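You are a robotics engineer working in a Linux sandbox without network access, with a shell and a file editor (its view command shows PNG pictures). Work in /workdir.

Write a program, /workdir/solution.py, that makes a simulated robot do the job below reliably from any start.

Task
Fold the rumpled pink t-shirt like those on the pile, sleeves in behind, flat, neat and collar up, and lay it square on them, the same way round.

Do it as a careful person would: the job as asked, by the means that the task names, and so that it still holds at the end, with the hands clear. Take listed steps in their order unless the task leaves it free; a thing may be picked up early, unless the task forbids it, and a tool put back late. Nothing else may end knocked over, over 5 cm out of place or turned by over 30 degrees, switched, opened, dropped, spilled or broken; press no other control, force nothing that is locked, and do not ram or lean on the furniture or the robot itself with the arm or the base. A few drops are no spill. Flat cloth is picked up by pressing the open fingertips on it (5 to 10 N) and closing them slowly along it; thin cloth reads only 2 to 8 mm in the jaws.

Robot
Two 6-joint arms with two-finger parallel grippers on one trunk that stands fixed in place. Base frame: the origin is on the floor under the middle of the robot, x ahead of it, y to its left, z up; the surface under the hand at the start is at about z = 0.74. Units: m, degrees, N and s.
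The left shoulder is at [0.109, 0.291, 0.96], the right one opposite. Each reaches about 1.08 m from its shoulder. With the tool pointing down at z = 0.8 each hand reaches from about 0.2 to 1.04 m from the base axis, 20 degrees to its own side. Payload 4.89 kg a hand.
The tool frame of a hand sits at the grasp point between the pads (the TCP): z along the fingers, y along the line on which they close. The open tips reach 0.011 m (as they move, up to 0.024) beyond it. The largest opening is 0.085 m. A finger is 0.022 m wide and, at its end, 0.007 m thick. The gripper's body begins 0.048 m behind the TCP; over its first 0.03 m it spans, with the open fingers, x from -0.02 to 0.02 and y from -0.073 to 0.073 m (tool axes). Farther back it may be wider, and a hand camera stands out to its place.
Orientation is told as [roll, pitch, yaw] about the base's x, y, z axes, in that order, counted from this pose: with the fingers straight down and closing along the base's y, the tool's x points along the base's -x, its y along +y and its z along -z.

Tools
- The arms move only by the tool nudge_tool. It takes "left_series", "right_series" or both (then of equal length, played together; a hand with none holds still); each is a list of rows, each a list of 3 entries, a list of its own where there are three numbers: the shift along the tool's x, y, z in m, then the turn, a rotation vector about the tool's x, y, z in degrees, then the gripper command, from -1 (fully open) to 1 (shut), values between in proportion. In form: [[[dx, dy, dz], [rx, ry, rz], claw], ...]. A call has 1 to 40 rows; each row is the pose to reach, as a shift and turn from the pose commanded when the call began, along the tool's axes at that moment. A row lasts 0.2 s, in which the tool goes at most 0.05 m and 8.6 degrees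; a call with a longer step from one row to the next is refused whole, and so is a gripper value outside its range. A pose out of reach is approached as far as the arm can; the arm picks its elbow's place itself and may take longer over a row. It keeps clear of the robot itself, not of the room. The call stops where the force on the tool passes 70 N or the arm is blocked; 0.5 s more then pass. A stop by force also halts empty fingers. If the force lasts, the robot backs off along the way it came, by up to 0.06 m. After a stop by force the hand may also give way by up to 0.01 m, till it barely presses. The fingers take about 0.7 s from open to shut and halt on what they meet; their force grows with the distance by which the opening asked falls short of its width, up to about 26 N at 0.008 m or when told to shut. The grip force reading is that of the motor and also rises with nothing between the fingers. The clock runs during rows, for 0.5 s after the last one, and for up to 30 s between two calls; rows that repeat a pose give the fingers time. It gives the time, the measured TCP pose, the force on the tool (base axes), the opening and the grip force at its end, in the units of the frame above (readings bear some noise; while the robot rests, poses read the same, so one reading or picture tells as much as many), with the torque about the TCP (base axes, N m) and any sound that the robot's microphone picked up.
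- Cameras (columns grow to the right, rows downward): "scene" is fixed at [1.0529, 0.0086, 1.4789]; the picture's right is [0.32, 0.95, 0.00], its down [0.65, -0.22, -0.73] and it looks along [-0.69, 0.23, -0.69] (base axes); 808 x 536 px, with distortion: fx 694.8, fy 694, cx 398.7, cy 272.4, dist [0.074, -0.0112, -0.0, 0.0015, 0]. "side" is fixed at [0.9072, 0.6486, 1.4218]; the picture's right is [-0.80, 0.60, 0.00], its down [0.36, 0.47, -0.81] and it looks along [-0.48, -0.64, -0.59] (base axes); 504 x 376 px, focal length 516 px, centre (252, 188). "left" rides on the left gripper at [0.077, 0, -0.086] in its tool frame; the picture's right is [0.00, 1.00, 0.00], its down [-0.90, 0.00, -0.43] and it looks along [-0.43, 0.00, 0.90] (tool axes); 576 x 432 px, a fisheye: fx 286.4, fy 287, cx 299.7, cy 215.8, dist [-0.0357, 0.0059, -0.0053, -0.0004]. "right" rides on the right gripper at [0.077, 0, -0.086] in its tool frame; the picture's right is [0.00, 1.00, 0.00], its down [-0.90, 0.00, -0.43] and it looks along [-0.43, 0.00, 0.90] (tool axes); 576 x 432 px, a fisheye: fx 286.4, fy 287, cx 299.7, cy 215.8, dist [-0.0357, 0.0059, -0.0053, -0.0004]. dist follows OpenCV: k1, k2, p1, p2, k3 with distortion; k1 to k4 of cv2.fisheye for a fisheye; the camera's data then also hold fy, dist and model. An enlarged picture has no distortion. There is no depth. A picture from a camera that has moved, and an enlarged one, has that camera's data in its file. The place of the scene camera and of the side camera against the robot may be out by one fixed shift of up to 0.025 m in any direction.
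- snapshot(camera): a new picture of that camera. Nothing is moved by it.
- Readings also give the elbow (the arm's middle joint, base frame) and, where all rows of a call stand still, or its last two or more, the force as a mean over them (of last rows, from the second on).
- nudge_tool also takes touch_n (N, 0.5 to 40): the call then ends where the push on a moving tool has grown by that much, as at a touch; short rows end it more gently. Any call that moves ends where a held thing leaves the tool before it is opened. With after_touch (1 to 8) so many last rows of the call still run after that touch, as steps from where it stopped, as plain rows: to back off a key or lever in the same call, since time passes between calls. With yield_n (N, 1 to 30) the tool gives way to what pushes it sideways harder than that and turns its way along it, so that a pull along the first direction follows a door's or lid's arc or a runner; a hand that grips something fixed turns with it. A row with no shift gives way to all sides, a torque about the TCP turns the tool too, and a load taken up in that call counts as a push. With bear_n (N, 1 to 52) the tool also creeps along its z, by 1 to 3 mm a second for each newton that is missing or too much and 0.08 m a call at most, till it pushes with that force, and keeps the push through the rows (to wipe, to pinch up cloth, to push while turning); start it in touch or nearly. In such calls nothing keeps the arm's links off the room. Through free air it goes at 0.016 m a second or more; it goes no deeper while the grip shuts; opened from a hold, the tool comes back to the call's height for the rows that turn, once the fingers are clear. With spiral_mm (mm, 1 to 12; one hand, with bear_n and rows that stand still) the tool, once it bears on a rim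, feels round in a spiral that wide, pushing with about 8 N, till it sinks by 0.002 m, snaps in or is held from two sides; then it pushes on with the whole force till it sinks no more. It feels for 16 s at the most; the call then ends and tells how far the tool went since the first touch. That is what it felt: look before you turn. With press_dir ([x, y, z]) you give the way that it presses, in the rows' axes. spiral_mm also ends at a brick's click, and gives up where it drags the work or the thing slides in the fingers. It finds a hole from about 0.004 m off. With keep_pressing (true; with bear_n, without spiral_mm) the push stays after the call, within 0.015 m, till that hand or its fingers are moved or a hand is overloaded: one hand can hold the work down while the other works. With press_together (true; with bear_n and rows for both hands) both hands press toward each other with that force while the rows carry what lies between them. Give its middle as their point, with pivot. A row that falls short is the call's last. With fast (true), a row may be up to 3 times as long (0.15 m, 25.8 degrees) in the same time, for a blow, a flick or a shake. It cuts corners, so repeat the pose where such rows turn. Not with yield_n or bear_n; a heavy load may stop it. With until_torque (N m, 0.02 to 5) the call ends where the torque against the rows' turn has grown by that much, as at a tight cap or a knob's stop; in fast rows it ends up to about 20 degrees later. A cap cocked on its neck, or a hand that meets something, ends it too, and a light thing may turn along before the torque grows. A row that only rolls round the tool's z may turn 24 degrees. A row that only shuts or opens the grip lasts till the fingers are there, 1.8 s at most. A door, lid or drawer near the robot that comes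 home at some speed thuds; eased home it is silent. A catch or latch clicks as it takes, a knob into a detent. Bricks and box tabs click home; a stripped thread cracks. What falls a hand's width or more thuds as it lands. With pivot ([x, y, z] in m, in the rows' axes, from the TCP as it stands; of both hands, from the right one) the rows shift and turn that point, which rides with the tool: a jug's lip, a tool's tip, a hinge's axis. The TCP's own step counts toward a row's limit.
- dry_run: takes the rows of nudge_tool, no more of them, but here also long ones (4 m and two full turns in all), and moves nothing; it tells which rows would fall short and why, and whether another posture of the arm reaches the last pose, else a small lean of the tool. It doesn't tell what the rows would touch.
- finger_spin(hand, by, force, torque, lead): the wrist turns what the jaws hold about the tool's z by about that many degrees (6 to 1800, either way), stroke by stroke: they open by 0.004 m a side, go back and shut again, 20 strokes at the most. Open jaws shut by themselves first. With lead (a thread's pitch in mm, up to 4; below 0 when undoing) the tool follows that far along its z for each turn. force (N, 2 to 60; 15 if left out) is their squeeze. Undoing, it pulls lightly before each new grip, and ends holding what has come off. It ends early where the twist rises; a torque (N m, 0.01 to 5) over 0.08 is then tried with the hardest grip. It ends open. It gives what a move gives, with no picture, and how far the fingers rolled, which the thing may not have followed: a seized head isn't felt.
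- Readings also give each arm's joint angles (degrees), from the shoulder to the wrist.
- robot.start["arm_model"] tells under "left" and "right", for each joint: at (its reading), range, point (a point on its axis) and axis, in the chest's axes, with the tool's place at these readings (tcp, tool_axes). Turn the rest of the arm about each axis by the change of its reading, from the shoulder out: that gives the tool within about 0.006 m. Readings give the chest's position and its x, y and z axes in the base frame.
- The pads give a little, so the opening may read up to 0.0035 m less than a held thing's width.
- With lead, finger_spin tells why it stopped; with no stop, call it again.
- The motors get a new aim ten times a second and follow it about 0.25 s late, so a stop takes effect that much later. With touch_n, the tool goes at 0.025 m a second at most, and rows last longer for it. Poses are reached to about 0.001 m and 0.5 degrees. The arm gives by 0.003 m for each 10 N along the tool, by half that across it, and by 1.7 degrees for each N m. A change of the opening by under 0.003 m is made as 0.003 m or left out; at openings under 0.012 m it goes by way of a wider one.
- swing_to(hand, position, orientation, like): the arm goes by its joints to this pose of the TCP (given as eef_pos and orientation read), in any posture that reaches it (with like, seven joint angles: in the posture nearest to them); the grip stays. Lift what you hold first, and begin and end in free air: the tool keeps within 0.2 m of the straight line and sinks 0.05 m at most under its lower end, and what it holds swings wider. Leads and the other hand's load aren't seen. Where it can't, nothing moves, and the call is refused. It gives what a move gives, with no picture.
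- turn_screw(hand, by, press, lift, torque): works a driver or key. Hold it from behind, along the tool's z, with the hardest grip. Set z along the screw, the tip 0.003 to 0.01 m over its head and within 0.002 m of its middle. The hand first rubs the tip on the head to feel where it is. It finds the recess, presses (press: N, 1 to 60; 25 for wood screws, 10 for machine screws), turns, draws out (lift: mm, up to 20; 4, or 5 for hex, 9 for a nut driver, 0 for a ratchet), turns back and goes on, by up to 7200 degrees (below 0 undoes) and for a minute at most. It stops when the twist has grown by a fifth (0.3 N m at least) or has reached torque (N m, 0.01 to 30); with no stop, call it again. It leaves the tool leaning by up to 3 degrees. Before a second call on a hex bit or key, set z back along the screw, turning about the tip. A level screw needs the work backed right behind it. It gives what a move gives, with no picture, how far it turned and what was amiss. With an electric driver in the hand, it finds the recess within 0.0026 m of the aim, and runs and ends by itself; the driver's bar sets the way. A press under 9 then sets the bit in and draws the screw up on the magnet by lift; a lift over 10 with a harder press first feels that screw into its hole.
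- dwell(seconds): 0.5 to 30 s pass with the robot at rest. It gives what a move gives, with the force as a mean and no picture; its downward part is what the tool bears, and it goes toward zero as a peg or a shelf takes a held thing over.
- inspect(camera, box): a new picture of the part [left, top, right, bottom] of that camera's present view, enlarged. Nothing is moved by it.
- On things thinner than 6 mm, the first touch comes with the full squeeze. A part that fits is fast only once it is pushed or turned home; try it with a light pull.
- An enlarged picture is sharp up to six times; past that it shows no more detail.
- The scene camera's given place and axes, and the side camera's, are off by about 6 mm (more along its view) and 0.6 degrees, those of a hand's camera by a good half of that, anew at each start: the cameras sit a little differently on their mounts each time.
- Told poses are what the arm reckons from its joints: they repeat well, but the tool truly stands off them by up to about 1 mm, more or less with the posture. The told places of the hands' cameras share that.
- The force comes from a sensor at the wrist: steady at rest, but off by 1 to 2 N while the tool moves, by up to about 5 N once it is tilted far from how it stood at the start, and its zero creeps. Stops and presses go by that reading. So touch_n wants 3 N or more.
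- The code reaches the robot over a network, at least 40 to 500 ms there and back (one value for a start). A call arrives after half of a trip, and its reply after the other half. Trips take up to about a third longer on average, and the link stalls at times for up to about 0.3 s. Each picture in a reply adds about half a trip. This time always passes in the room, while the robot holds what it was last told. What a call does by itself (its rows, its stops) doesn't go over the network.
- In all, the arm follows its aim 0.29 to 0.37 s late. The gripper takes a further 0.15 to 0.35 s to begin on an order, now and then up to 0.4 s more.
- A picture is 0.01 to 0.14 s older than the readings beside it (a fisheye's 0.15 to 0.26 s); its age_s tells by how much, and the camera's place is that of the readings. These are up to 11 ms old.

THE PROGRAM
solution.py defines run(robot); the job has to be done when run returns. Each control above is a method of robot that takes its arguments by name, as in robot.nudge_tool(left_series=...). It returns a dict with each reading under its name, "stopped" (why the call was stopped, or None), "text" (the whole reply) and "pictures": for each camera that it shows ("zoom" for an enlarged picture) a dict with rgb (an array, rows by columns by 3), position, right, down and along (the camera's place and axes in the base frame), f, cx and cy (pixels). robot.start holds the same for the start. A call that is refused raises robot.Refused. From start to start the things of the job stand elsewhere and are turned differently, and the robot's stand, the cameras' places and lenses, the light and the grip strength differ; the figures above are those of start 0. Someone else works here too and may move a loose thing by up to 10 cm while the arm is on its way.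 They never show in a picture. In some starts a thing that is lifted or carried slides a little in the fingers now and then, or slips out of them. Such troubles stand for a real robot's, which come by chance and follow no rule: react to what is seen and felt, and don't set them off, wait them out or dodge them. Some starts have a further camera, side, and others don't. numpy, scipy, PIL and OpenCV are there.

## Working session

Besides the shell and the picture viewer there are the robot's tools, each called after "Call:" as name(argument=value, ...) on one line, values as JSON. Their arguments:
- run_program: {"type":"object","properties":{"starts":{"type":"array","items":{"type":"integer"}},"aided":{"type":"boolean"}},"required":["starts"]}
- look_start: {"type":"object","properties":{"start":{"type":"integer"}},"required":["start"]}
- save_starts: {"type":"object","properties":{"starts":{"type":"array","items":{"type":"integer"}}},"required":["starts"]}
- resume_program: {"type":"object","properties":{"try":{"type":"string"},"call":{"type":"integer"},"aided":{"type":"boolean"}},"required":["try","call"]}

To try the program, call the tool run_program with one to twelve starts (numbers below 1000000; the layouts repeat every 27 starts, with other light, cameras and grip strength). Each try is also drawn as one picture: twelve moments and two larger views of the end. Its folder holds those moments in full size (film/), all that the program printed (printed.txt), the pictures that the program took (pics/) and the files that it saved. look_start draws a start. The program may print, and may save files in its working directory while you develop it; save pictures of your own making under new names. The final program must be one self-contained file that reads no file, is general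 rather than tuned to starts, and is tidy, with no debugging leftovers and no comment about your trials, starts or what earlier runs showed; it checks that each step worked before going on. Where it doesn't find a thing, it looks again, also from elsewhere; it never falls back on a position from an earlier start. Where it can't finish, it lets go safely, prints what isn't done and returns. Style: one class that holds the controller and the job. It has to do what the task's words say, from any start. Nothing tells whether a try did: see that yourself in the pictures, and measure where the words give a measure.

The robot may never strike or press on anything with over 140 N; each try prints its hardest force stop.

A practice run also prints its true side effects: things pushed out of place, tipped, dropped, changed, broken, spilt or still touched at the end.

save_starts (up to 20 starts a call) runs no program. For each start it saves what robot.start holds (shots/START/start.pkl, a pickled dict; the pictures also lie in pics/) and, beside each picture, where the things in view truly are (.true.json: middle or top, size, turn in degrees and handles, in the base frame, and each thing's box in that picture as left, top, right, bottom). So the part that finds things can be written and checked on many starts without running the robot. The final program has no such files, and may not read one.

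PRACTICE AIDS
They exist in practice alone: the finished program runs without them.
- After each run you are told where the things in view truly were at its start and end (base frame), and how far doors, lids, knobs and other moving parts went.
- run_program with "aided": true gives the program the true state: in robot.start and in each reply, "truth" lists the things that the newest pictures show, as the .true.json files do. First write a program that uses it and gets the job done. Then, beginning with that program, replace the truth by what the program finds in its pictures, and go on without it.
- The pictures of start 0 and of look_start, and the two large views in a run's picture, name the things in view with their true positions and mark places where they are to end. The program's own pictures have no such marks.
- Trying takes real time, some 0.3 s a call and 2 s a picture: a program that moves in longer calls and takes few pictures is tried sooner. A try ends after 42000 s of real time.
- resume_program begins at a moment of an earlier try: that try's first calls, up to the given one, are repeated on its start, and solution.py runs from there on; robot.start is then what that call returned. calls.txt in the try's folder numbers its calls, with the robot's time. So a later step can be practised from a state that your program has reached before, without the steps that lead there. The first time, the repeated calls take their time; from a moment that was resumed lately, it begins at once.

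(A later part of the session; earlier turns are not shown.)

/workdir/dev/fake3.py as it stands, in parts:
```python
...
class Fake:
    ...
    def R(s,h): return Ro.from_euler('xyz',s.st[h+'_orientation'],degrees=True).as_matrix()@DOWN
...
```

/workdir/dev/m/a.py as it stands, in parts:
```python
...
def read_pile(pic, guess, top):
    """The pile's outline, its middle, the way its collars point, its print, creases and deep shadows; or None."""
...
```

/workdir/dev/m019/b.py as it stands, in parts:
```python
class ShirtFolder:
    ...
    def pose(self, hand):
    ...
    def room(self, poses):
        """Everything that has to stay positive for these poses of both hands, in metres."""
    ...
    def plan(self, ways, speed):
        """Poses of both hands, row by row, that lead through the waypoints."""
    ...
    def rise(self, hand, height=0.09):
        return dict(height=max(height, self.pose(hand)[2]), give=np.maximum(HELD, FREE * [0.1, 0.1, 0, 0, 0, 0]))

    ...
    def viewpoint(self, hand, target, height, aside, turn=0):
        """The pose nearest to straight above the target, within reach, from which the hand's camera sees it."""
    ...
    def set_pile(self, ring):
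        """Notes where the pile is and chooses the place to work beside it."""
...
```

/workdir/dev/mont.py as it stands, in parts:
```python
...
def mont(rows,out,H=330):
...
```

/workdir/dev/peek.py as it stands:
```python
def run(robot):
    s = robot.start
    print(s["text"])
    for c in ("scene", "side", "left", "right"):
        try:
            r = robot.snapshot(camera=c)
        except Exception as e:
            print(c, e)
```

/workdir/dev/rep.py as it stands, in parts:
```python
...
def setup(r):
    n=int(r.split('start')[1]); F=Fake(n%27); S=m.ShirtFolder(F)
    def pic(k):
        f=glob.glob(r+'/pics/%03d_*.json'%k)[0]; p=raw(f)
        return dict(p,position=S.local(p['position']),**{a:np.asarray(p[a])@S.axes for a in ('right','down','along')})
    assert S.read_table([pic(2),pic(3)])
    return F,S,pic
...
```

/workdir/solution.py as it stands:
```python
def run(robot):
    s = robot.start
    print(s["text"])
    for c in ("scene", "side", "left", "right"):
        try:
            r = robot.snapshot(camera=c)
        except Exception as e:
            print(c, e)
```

View /workdir/runs/022_start275396/film.png

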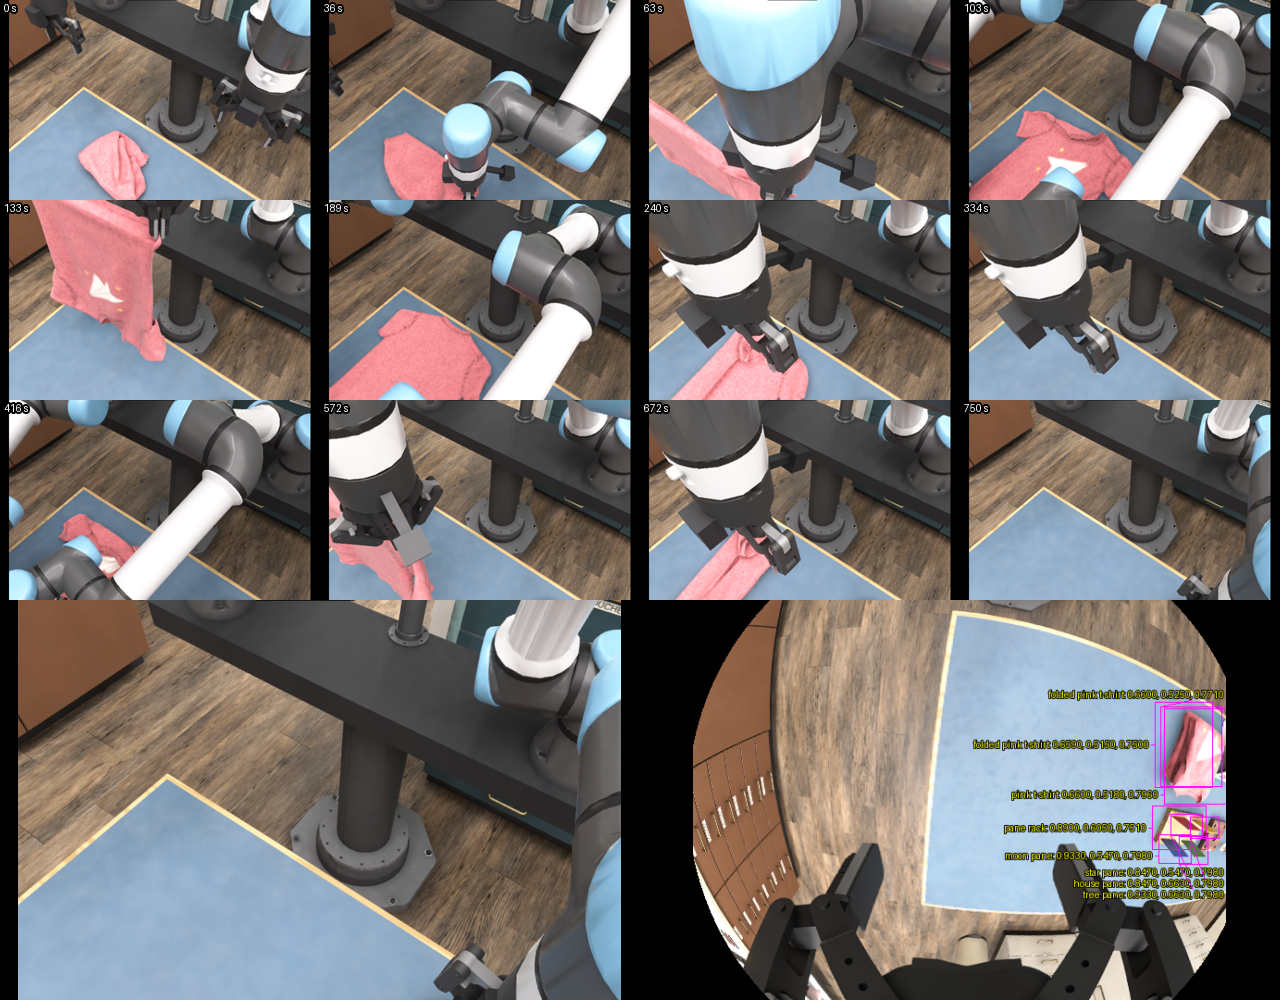

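```bash
cd /workdir && cat > dev/four.py <<'E'
import glob,sys
sys.path.insert(0,'/workdir/dev'); from mont import mont
fs=sorted(glob.glob(sys.argv[1]+'/pics/*.png'))[-4:]
mont([fs[:2],fs[2:]],sys.argv[2],600)
E
python3 dev/four.py runs/023_start353028 pics/b.png
```

```text
(no output)
```

View /workdir/pics/b.png

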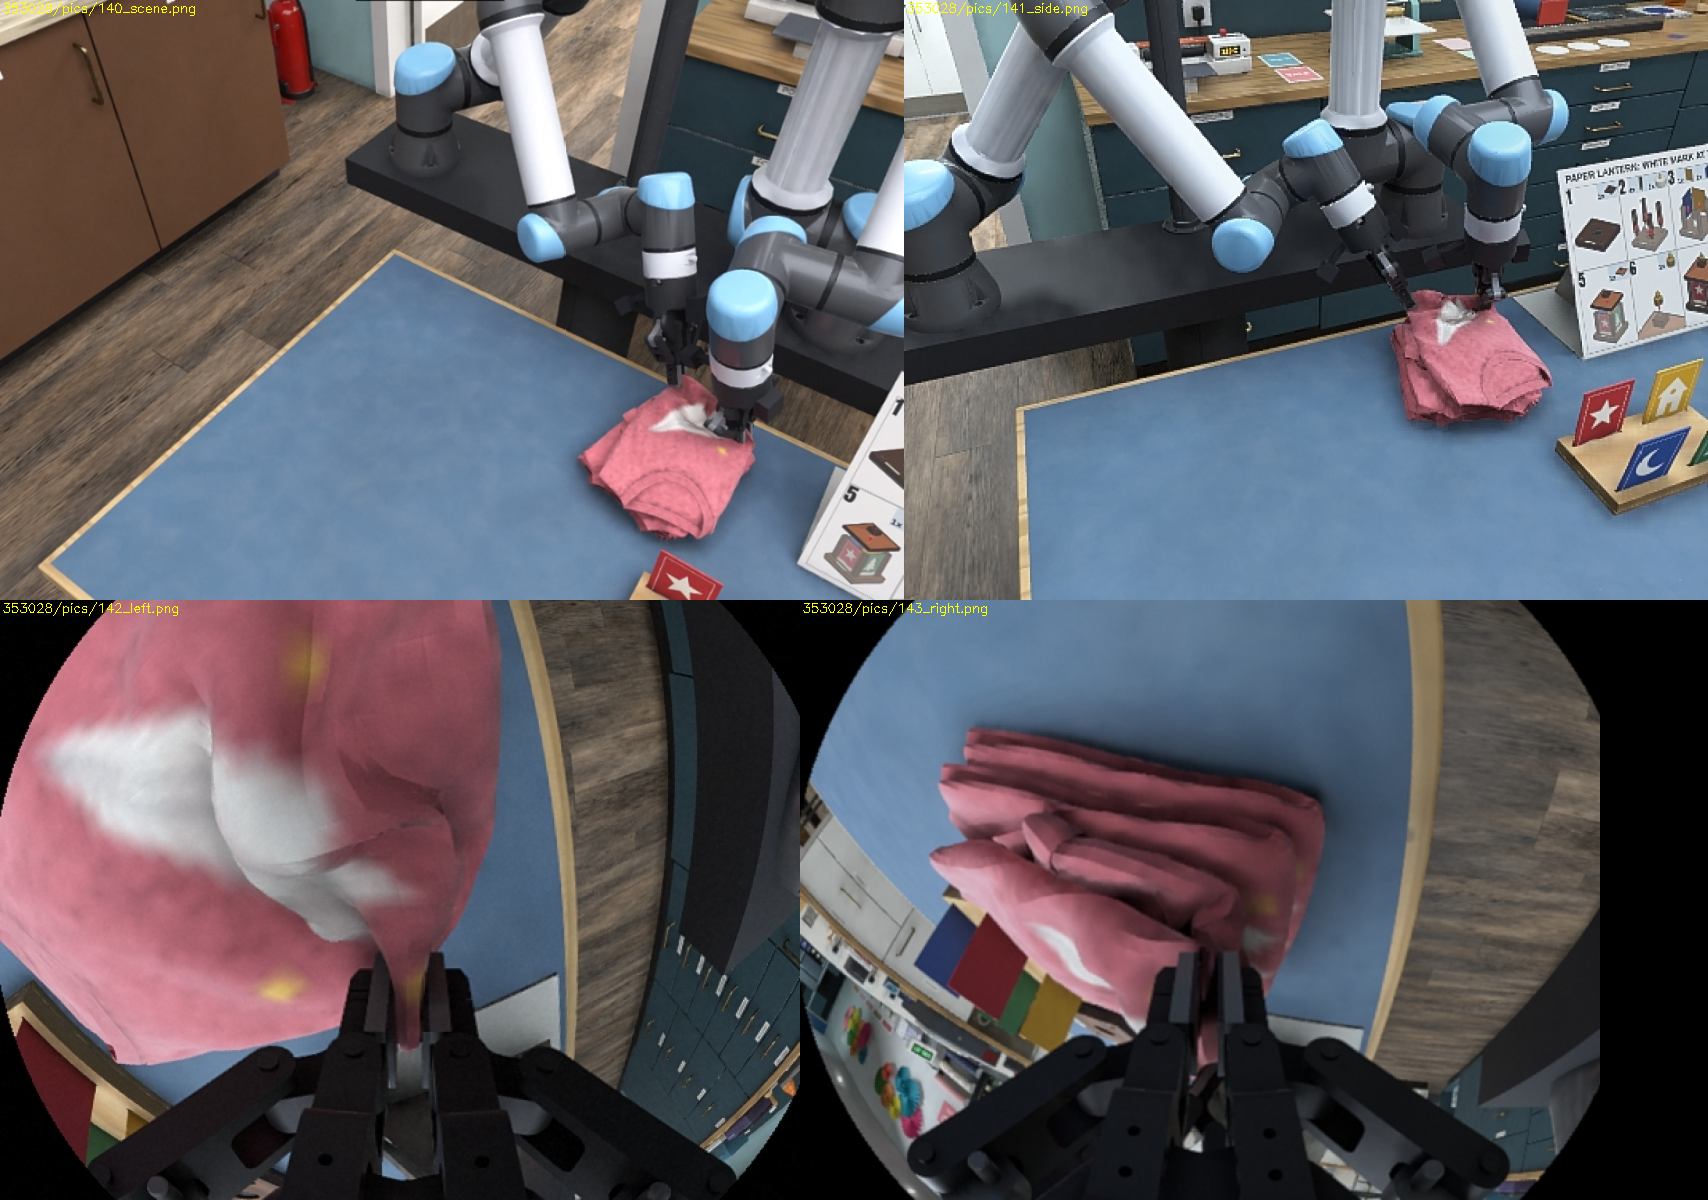

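Call:
resume_program(try="022_start275396", call=169)

```text
start 275396: the program ran to its end; ended at 428 s after 4 calls; force stops 0; side effects: printed tee is still touched; picture: runs/024_start275396/film.png
truly, at the start (base frame, m): pink t-shirt middle [0.652, 0.118, 0.77], its own corners (two of the hem, then the upper outer ends) [[0.624, 0.142, 0.741], [0.654, 0.192, 0.742], [0.623, 0.164, 0.763], [0.684, 0.105, 0.741]], the middle of its top edge [0.706, 0.165, 0.743], 21% lying open; folded pink t-shirt middle [0.66, 0.525, 0.771], turned -91.0 degrees; folded pink t-shirt middle [0.659, 0.515, 0.75], turned -94.0 degrees; star pane middle [0.847, 0.547, 0.798], turned 90.0 degrees
truly, at the end (base frame, m): pink t-shirt middle [0.696, 0.188, 0.753], its own corners (two of the hem, then the upper outer ends) [[0.644, -0.017, 0.752], [0.768, 0.091, 0.76], [0.726, 0.353, 0.781], [0.58, 0.269, 0.741]], the middle of its top edge [0.735, 0.364, 0.742], 43% lying open
clock: 425.7
left_eef_pos: [0.7408, -0.0233, 0.7722]
left_orientation: [15.7, -18.8, 67.0]
left_force: [-1.0, 2.4, 1.4]
left_torque: [0.0, 0.03, -0.06]
left_grip_width: 0.0024
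left_grasp_force: 40.8
left_joint angles: [28.4, 71.1, 0.0, 29.7, 82.7, 106.5, 100.7]
left_elbow: [0.41, 0.2218, 1.0979]
right_eef_pos: [0.6368, -0.0206, 0.7688]
right_orientation: [25.0, 12.5, -38.9]
right_force: [1.0, 0.6, 0.1]
right_torque: [-0.12, -0.07, -0.06]
right_grip_width: 0.002
right_grasp_force: 40.6
right_joint angles: [15.3, 41.7, 0.0, 102.9, 159.0, 66.0, 60.1]
right_elbow: [0.3311, -0.3389, 1.2773]
left joints allow a turn about the tool's z of: [270.0, -70.0]
right joints allow a turn about the tool's z of: [110.0, -230.0]
chest position: [-0.0, -0.0001, 0.9602]
chest axes: [[1.0, -0.0002, 0.0001], [0.0002, 1.0, -0.0001], [-0.0001, 0.0001, 1.0]]
```

```bash
cd /workdir && python3 dev/four.py runs/024_start275396 pics/b.png && cmp solution.py dev/peek.py && echo "peek in place"
```

```text
peek in place
```

View /workdir/pics/b.png

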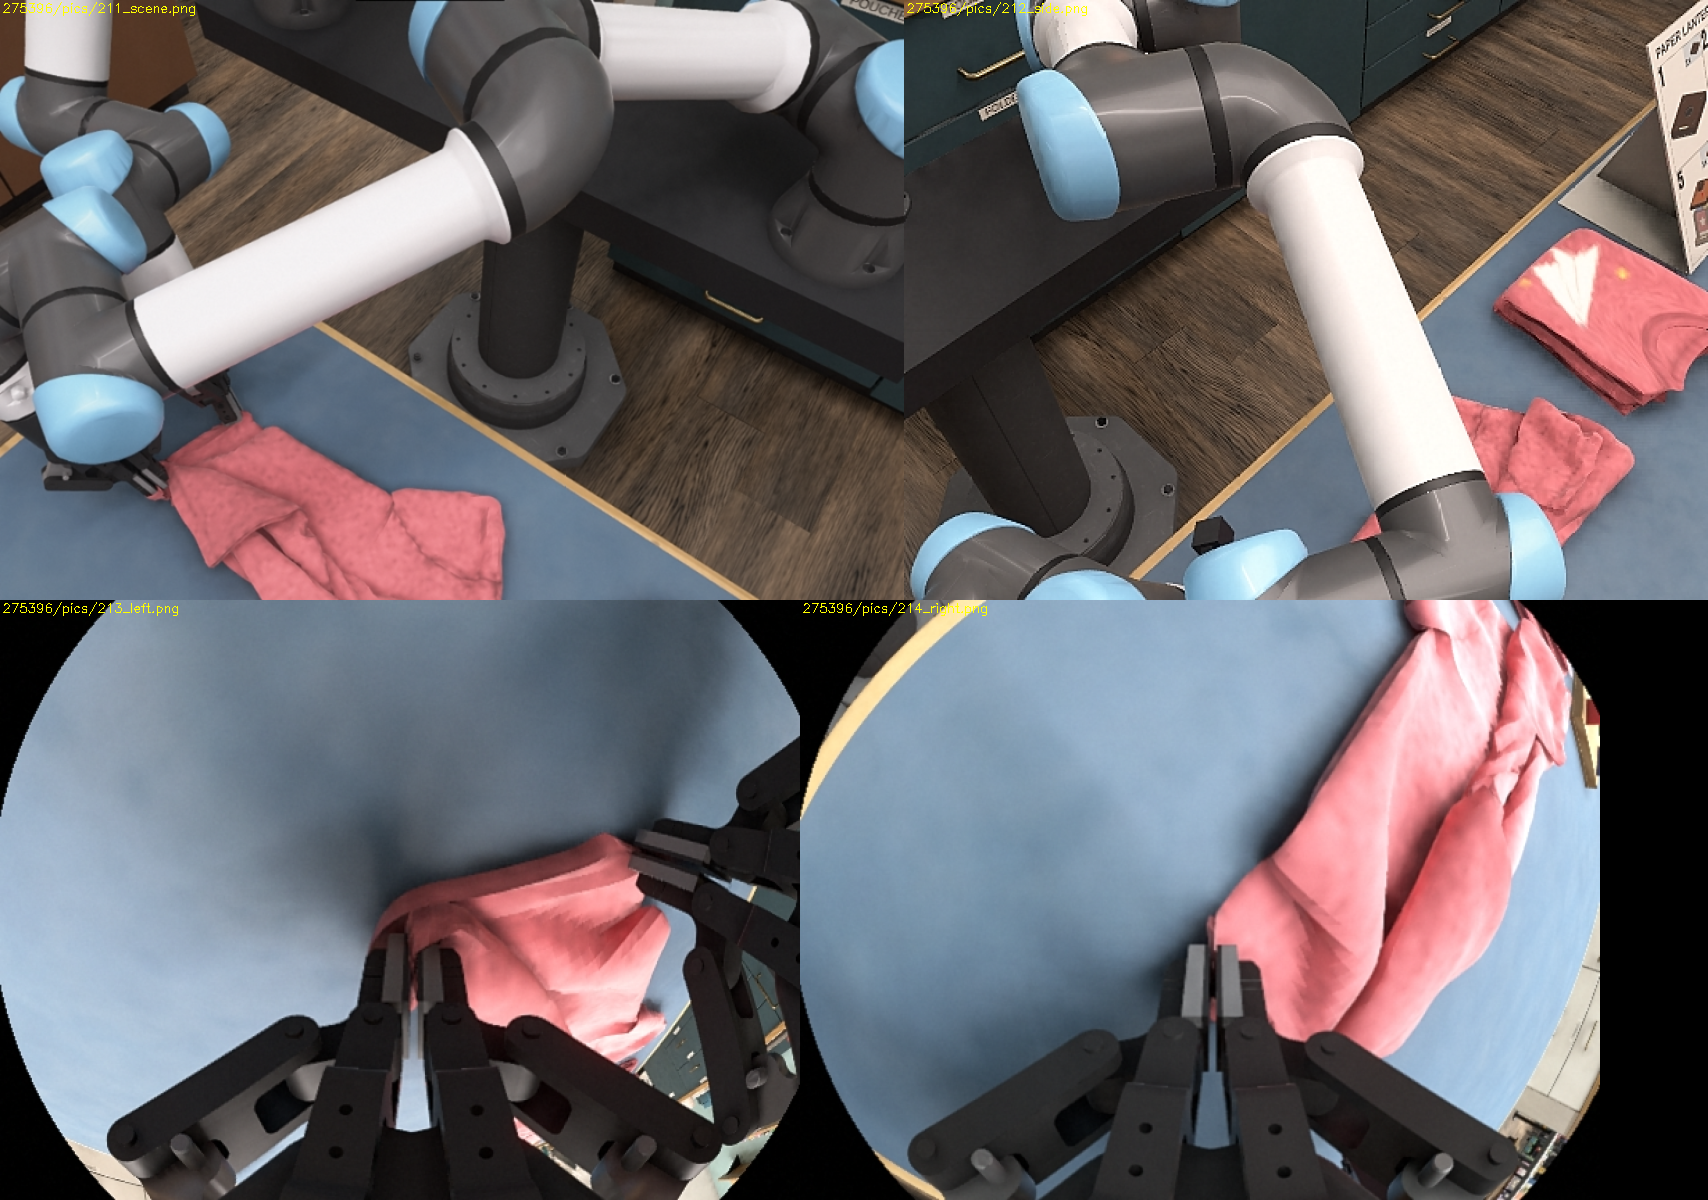

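Call:
resume_program(try="022_start275396", call=170)

```text
start 275396: the program ran to its end; ended at 430 s after 4 calls; force stops 0; side effects: none; picture: runs/025_start275396/film.png
truly, at the start (base frame, m): pink t-shirt middle [0.652, 0.118, 0.77], its own corners (two of the hem, then the upper outer ends) [[0.624, 0.142, 0.741], [0.654, 0.192, 0.742], [0.623, 0.164, 0.763], [0.684, 0.105, 0.741]], the middle of its top edge [0.706, 0.165, 0.743], 21% lying open; folded pink t-shirt middle [0.66, 0.525, 0.771], turned -91.0 degrees; folded pink t-shirt middle [0.659, 0.515, 0.75], turned -94.0 degrees; star pane middle [0.847, 0.547, 0.798], turned 90.0 degrees
truly, at the end (base frame, m): pink t-shirt middle [0.703, 0.166, 0.751], its own corners (two of the hem, then the upper outer ends) [[0.667, -0.082, 0.746], [0.776, 0.064, 0.764], [0.728, 0.333, 0.775], [0.581, 0.241, 0.741]], the middle of its top edge [0.735, 0.356, 0.742], 46% lying open
clock: 427.7
left_eef_pos: [0.7413, -0.0528, 0.8431]
left_orientation: [13.0, -16.1, 68.0]
left_force: [0.4, -0.1, -1.3]
left_torque: [0.05, 0.05, 0.0]
left_grip_width: 0.0304
left_grasp_force: 0.0
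left_joint angles: [29.5, 70.1, 0.0, 21.0, 75.7, 103.8, 101.2]
left_elbow: [0.405, 0.2168, 1.1039]
right_eef_pos: [0.6334, -0.0508, 0.8441]
right_orientation: [28.5, 7.7, -41.6]
right_force: [0.3, 1.0, -0.8]
right_torque: [-0.1, 0.01, -0.04]
right_grip_width: 0.03
right_grasp_force: 0.0
right_joint angles: [13.7, 31.5, 0.0, 108.9, 160.9, 68.3, 61.1]
right_elbow: [0.2741, -0.3609, 1.3223]
left joints allow a turn about the tool's z of: [270.0, -70.0]
right joints allow a turn about the tool's z of: [110.0, -230.0]
chest position: [0.0003, -0.0002, 0.9602]
chest axes: [[1.0, 0.0, -0.0002], [0.0, 1.0, 0.0001], [0.0002, -0.0001, 1.0]]
```

```bash
cd /workdir && cp dev/final_022.py solution.py && echo restored
```

```text
restored
```

```bash
cd /workdir && cat > dev/rep2.py <<'E'
import sys; sys.path.insert(0,'/workdir/dev')
from rep import *
r='runs/022_start275396'; F,S,pic=setup(r); S.set_pile(m.read_pile(pic(145),S.pile.mean(),.042).ring)
F.st.update({'left_eef_pos':[0.7413,-0.0528,0.8431],'left_orientation':[13.0,-16.1,68.0],'left_joint angles':[29.5,70.1,0.0,21.0,75.7,103.8,101.2],
 'right_eef_pos':[0.6334,-0.0508,0.8441],'right_orientation':[28.5,7.7,-41.6],'right_joint angles':[13.7,31.5,0.0,108.9,160.9,68.3,61.1]})
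S.state=F.st; S.opening=[.03,.03]
if __name__=='__main__':
    ways={h:[dict(S.rise(h),opening=m.OPEN),dict(pose=S.viewpoint(h,S.centre,.55,.2),give=m.AIMED)] for h in m.BOTH}
    rows=np.concatenate([[[S.pose(h) for h in m.BOTH]],S.plan(ways,.6)])
    for q in rows: R=S.room(q); print(q[0],q[1],'arms %.3f min %.3f'%(R[-1],R.min()))
    fine=np.concatenate([np.linspace(a,b,6,endpoint=False) for a,b in zip(rows,rows[1:])]); print(S.room(fine)[:,-1])
E
python3 dev/rep2.py; cp dev/peek.py solution.py
```

```text
[ 0.247  0.135  0.073 71.663 16.501 12.482  0.03 ] [  0.147   0.139   0.072 -45.761  -8.746  28.22    0.03 ] arms 0.011 min 0.009
[ 0.247  0.135  0.09  77.891 15.229 11.649  0.085] [  0.146   0.14    0.09  -41.738  -5.862  31.464   0.085] arms 0.006 min 0.006
[ 0.248  0.199  0.161 63.826 10.063 12.596  0.085] [  0.16    0.124   0.163 -35.242  -4.144  24.487   0.085] arms 0.007 min 0.007
[ 0.249  0.264  0.233 42.871  7.195  8.158  0.085] [  0.174   0.107   0.235 -24.516  -4.145  18.15    0.085] arms 0.009 min 0.009
[ 0.249  0.328  0.304 25.293  3.811  5.318  0.085] [  0.189   0.091   0.308 -13.625  -2.886  11.88    0.085] arms 0.108 min 0.063
[0.25  0.392 0.376 8.646 0.033 2.666 0.085] [ 0.203  0.075  0.381 -2.813 -1.302  5.953  0.085] arms 0.176 min 0.064
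[ 0.251  0.456  0.447 -7.586 -3.91   0.103  0.085] [0.217 0.059 0.453 7.965 0.416 0.187 0.085] arms 0.249 min 0.037
[ 0.011  0.01   0.01   0.01   0.009  0.008  0.006 -0.002 -0.006 -0.007 -0.003  0.005  0.007 -0.008 -0.02  -0.025 -0.019 -0.006  0.009  0.025  0.042  0.058  0.075  0.091  0.108  0.12   0.131  0.141
  0.153  0.164  0.176  0.188  0.2    0.212  0.224  0.237]
```

Call:
resume_program(try="022_start275396", call=171)

```text
start 275396: the program ran to its end; ended at 432 s after 4 calls; force stops 1, the hardest at 104 N; side effects: none; picture: runs/026_start275396/film.png
truly, at the start (base frame, m): pink t-shirt middle [0.652, 0.118, 0.77], its own corners (two of the hem, then the upper outer ends) [[0.624, 0.142, 0.741], [0.654, 0.192, 0.742], [0.623, 0.164, 0.763], [0.684, 0.105, 0.741]], the middle of its top edge [0.706, 0.165, 0.743], 21% lying open; folded pink t-shirt middle [0.66, 0.525, 0.771], turned -91.0 degrees; folded pink t-shirt middle [0.659, 0.515, 0.75], turned -94.0 degrees; star pane middle [0.847, 0.547, 0.798], turned 90.0 degrees
truly, at the end (base frame, m): pink t-shirt middle [0.703, 0.166, 0.751], its own corners (two of the hem, then the upper outer ends) [[0.667, -0.082, 0.746], [0.776, 0.064, 0.764], [0.728, 0.333, 0.775], [0.581, 0.241, 0.741]], the middle of its top edge [0.735, 0.356, 0.742], 46% lying open
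clock: 429.5
left_eef_pos: [0.7438, 0.0728, 0.9751]
left_orientation: [10.9, -8.6, 48.0]
left_force: [5.8, 20.9, -26.1]
left_torque: [0.45, -1.13, -0.99]
left_grip_width: 0.0852
left_grasp_force: 0.0
left_joint angles: [20.6, 45.4, 0.0, 49.8, 88.0, 101.8, 70.1]
left_elbow: [0.341, 0.3068, 1.2579]
right_eef_pos: [0.6559, -0.059, 1.0104]
right_orientation: [20.9, 0.1, -21.7]
right_force: [-5.8, -20.1, 25.4]
right_torque: [2.23, -1.16, -0.33]
right_grip_width: 0.0856
right_grasp_force: 0.2
right_joint angles: [14.2, 21.1, 0.0, 90.1, 123.7, 73.2, 37.8]
right_elbow: [0.2071, -0.3759, 1.3573]
left joints allow a turn about the tool's z of: [240.0, -100.0]
right joints allow a turn about the tool's z of: [130.0, -210.0]
chest position: [0.0001, -0.0004, 0.9602]
chest axes: [[1.0, 0.0008, 0.0001], [-0.0008, 1.0, 0.0005], [-0.0001, -0.0005, 1.0]]
stops so far: 1, the hardest at 104 N
stopped in row 5 (left hand): the force on the tool passed its limit at 104 N (the readings are from after the stop) (hand on the other arm); the commanded pose is now the measured one
```

```bash
cd /workdir && cp dev/final_022.py solution.py && python3 dev/four.py runs/026_start275396 pics/b.png
```

```text
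(no output)
```

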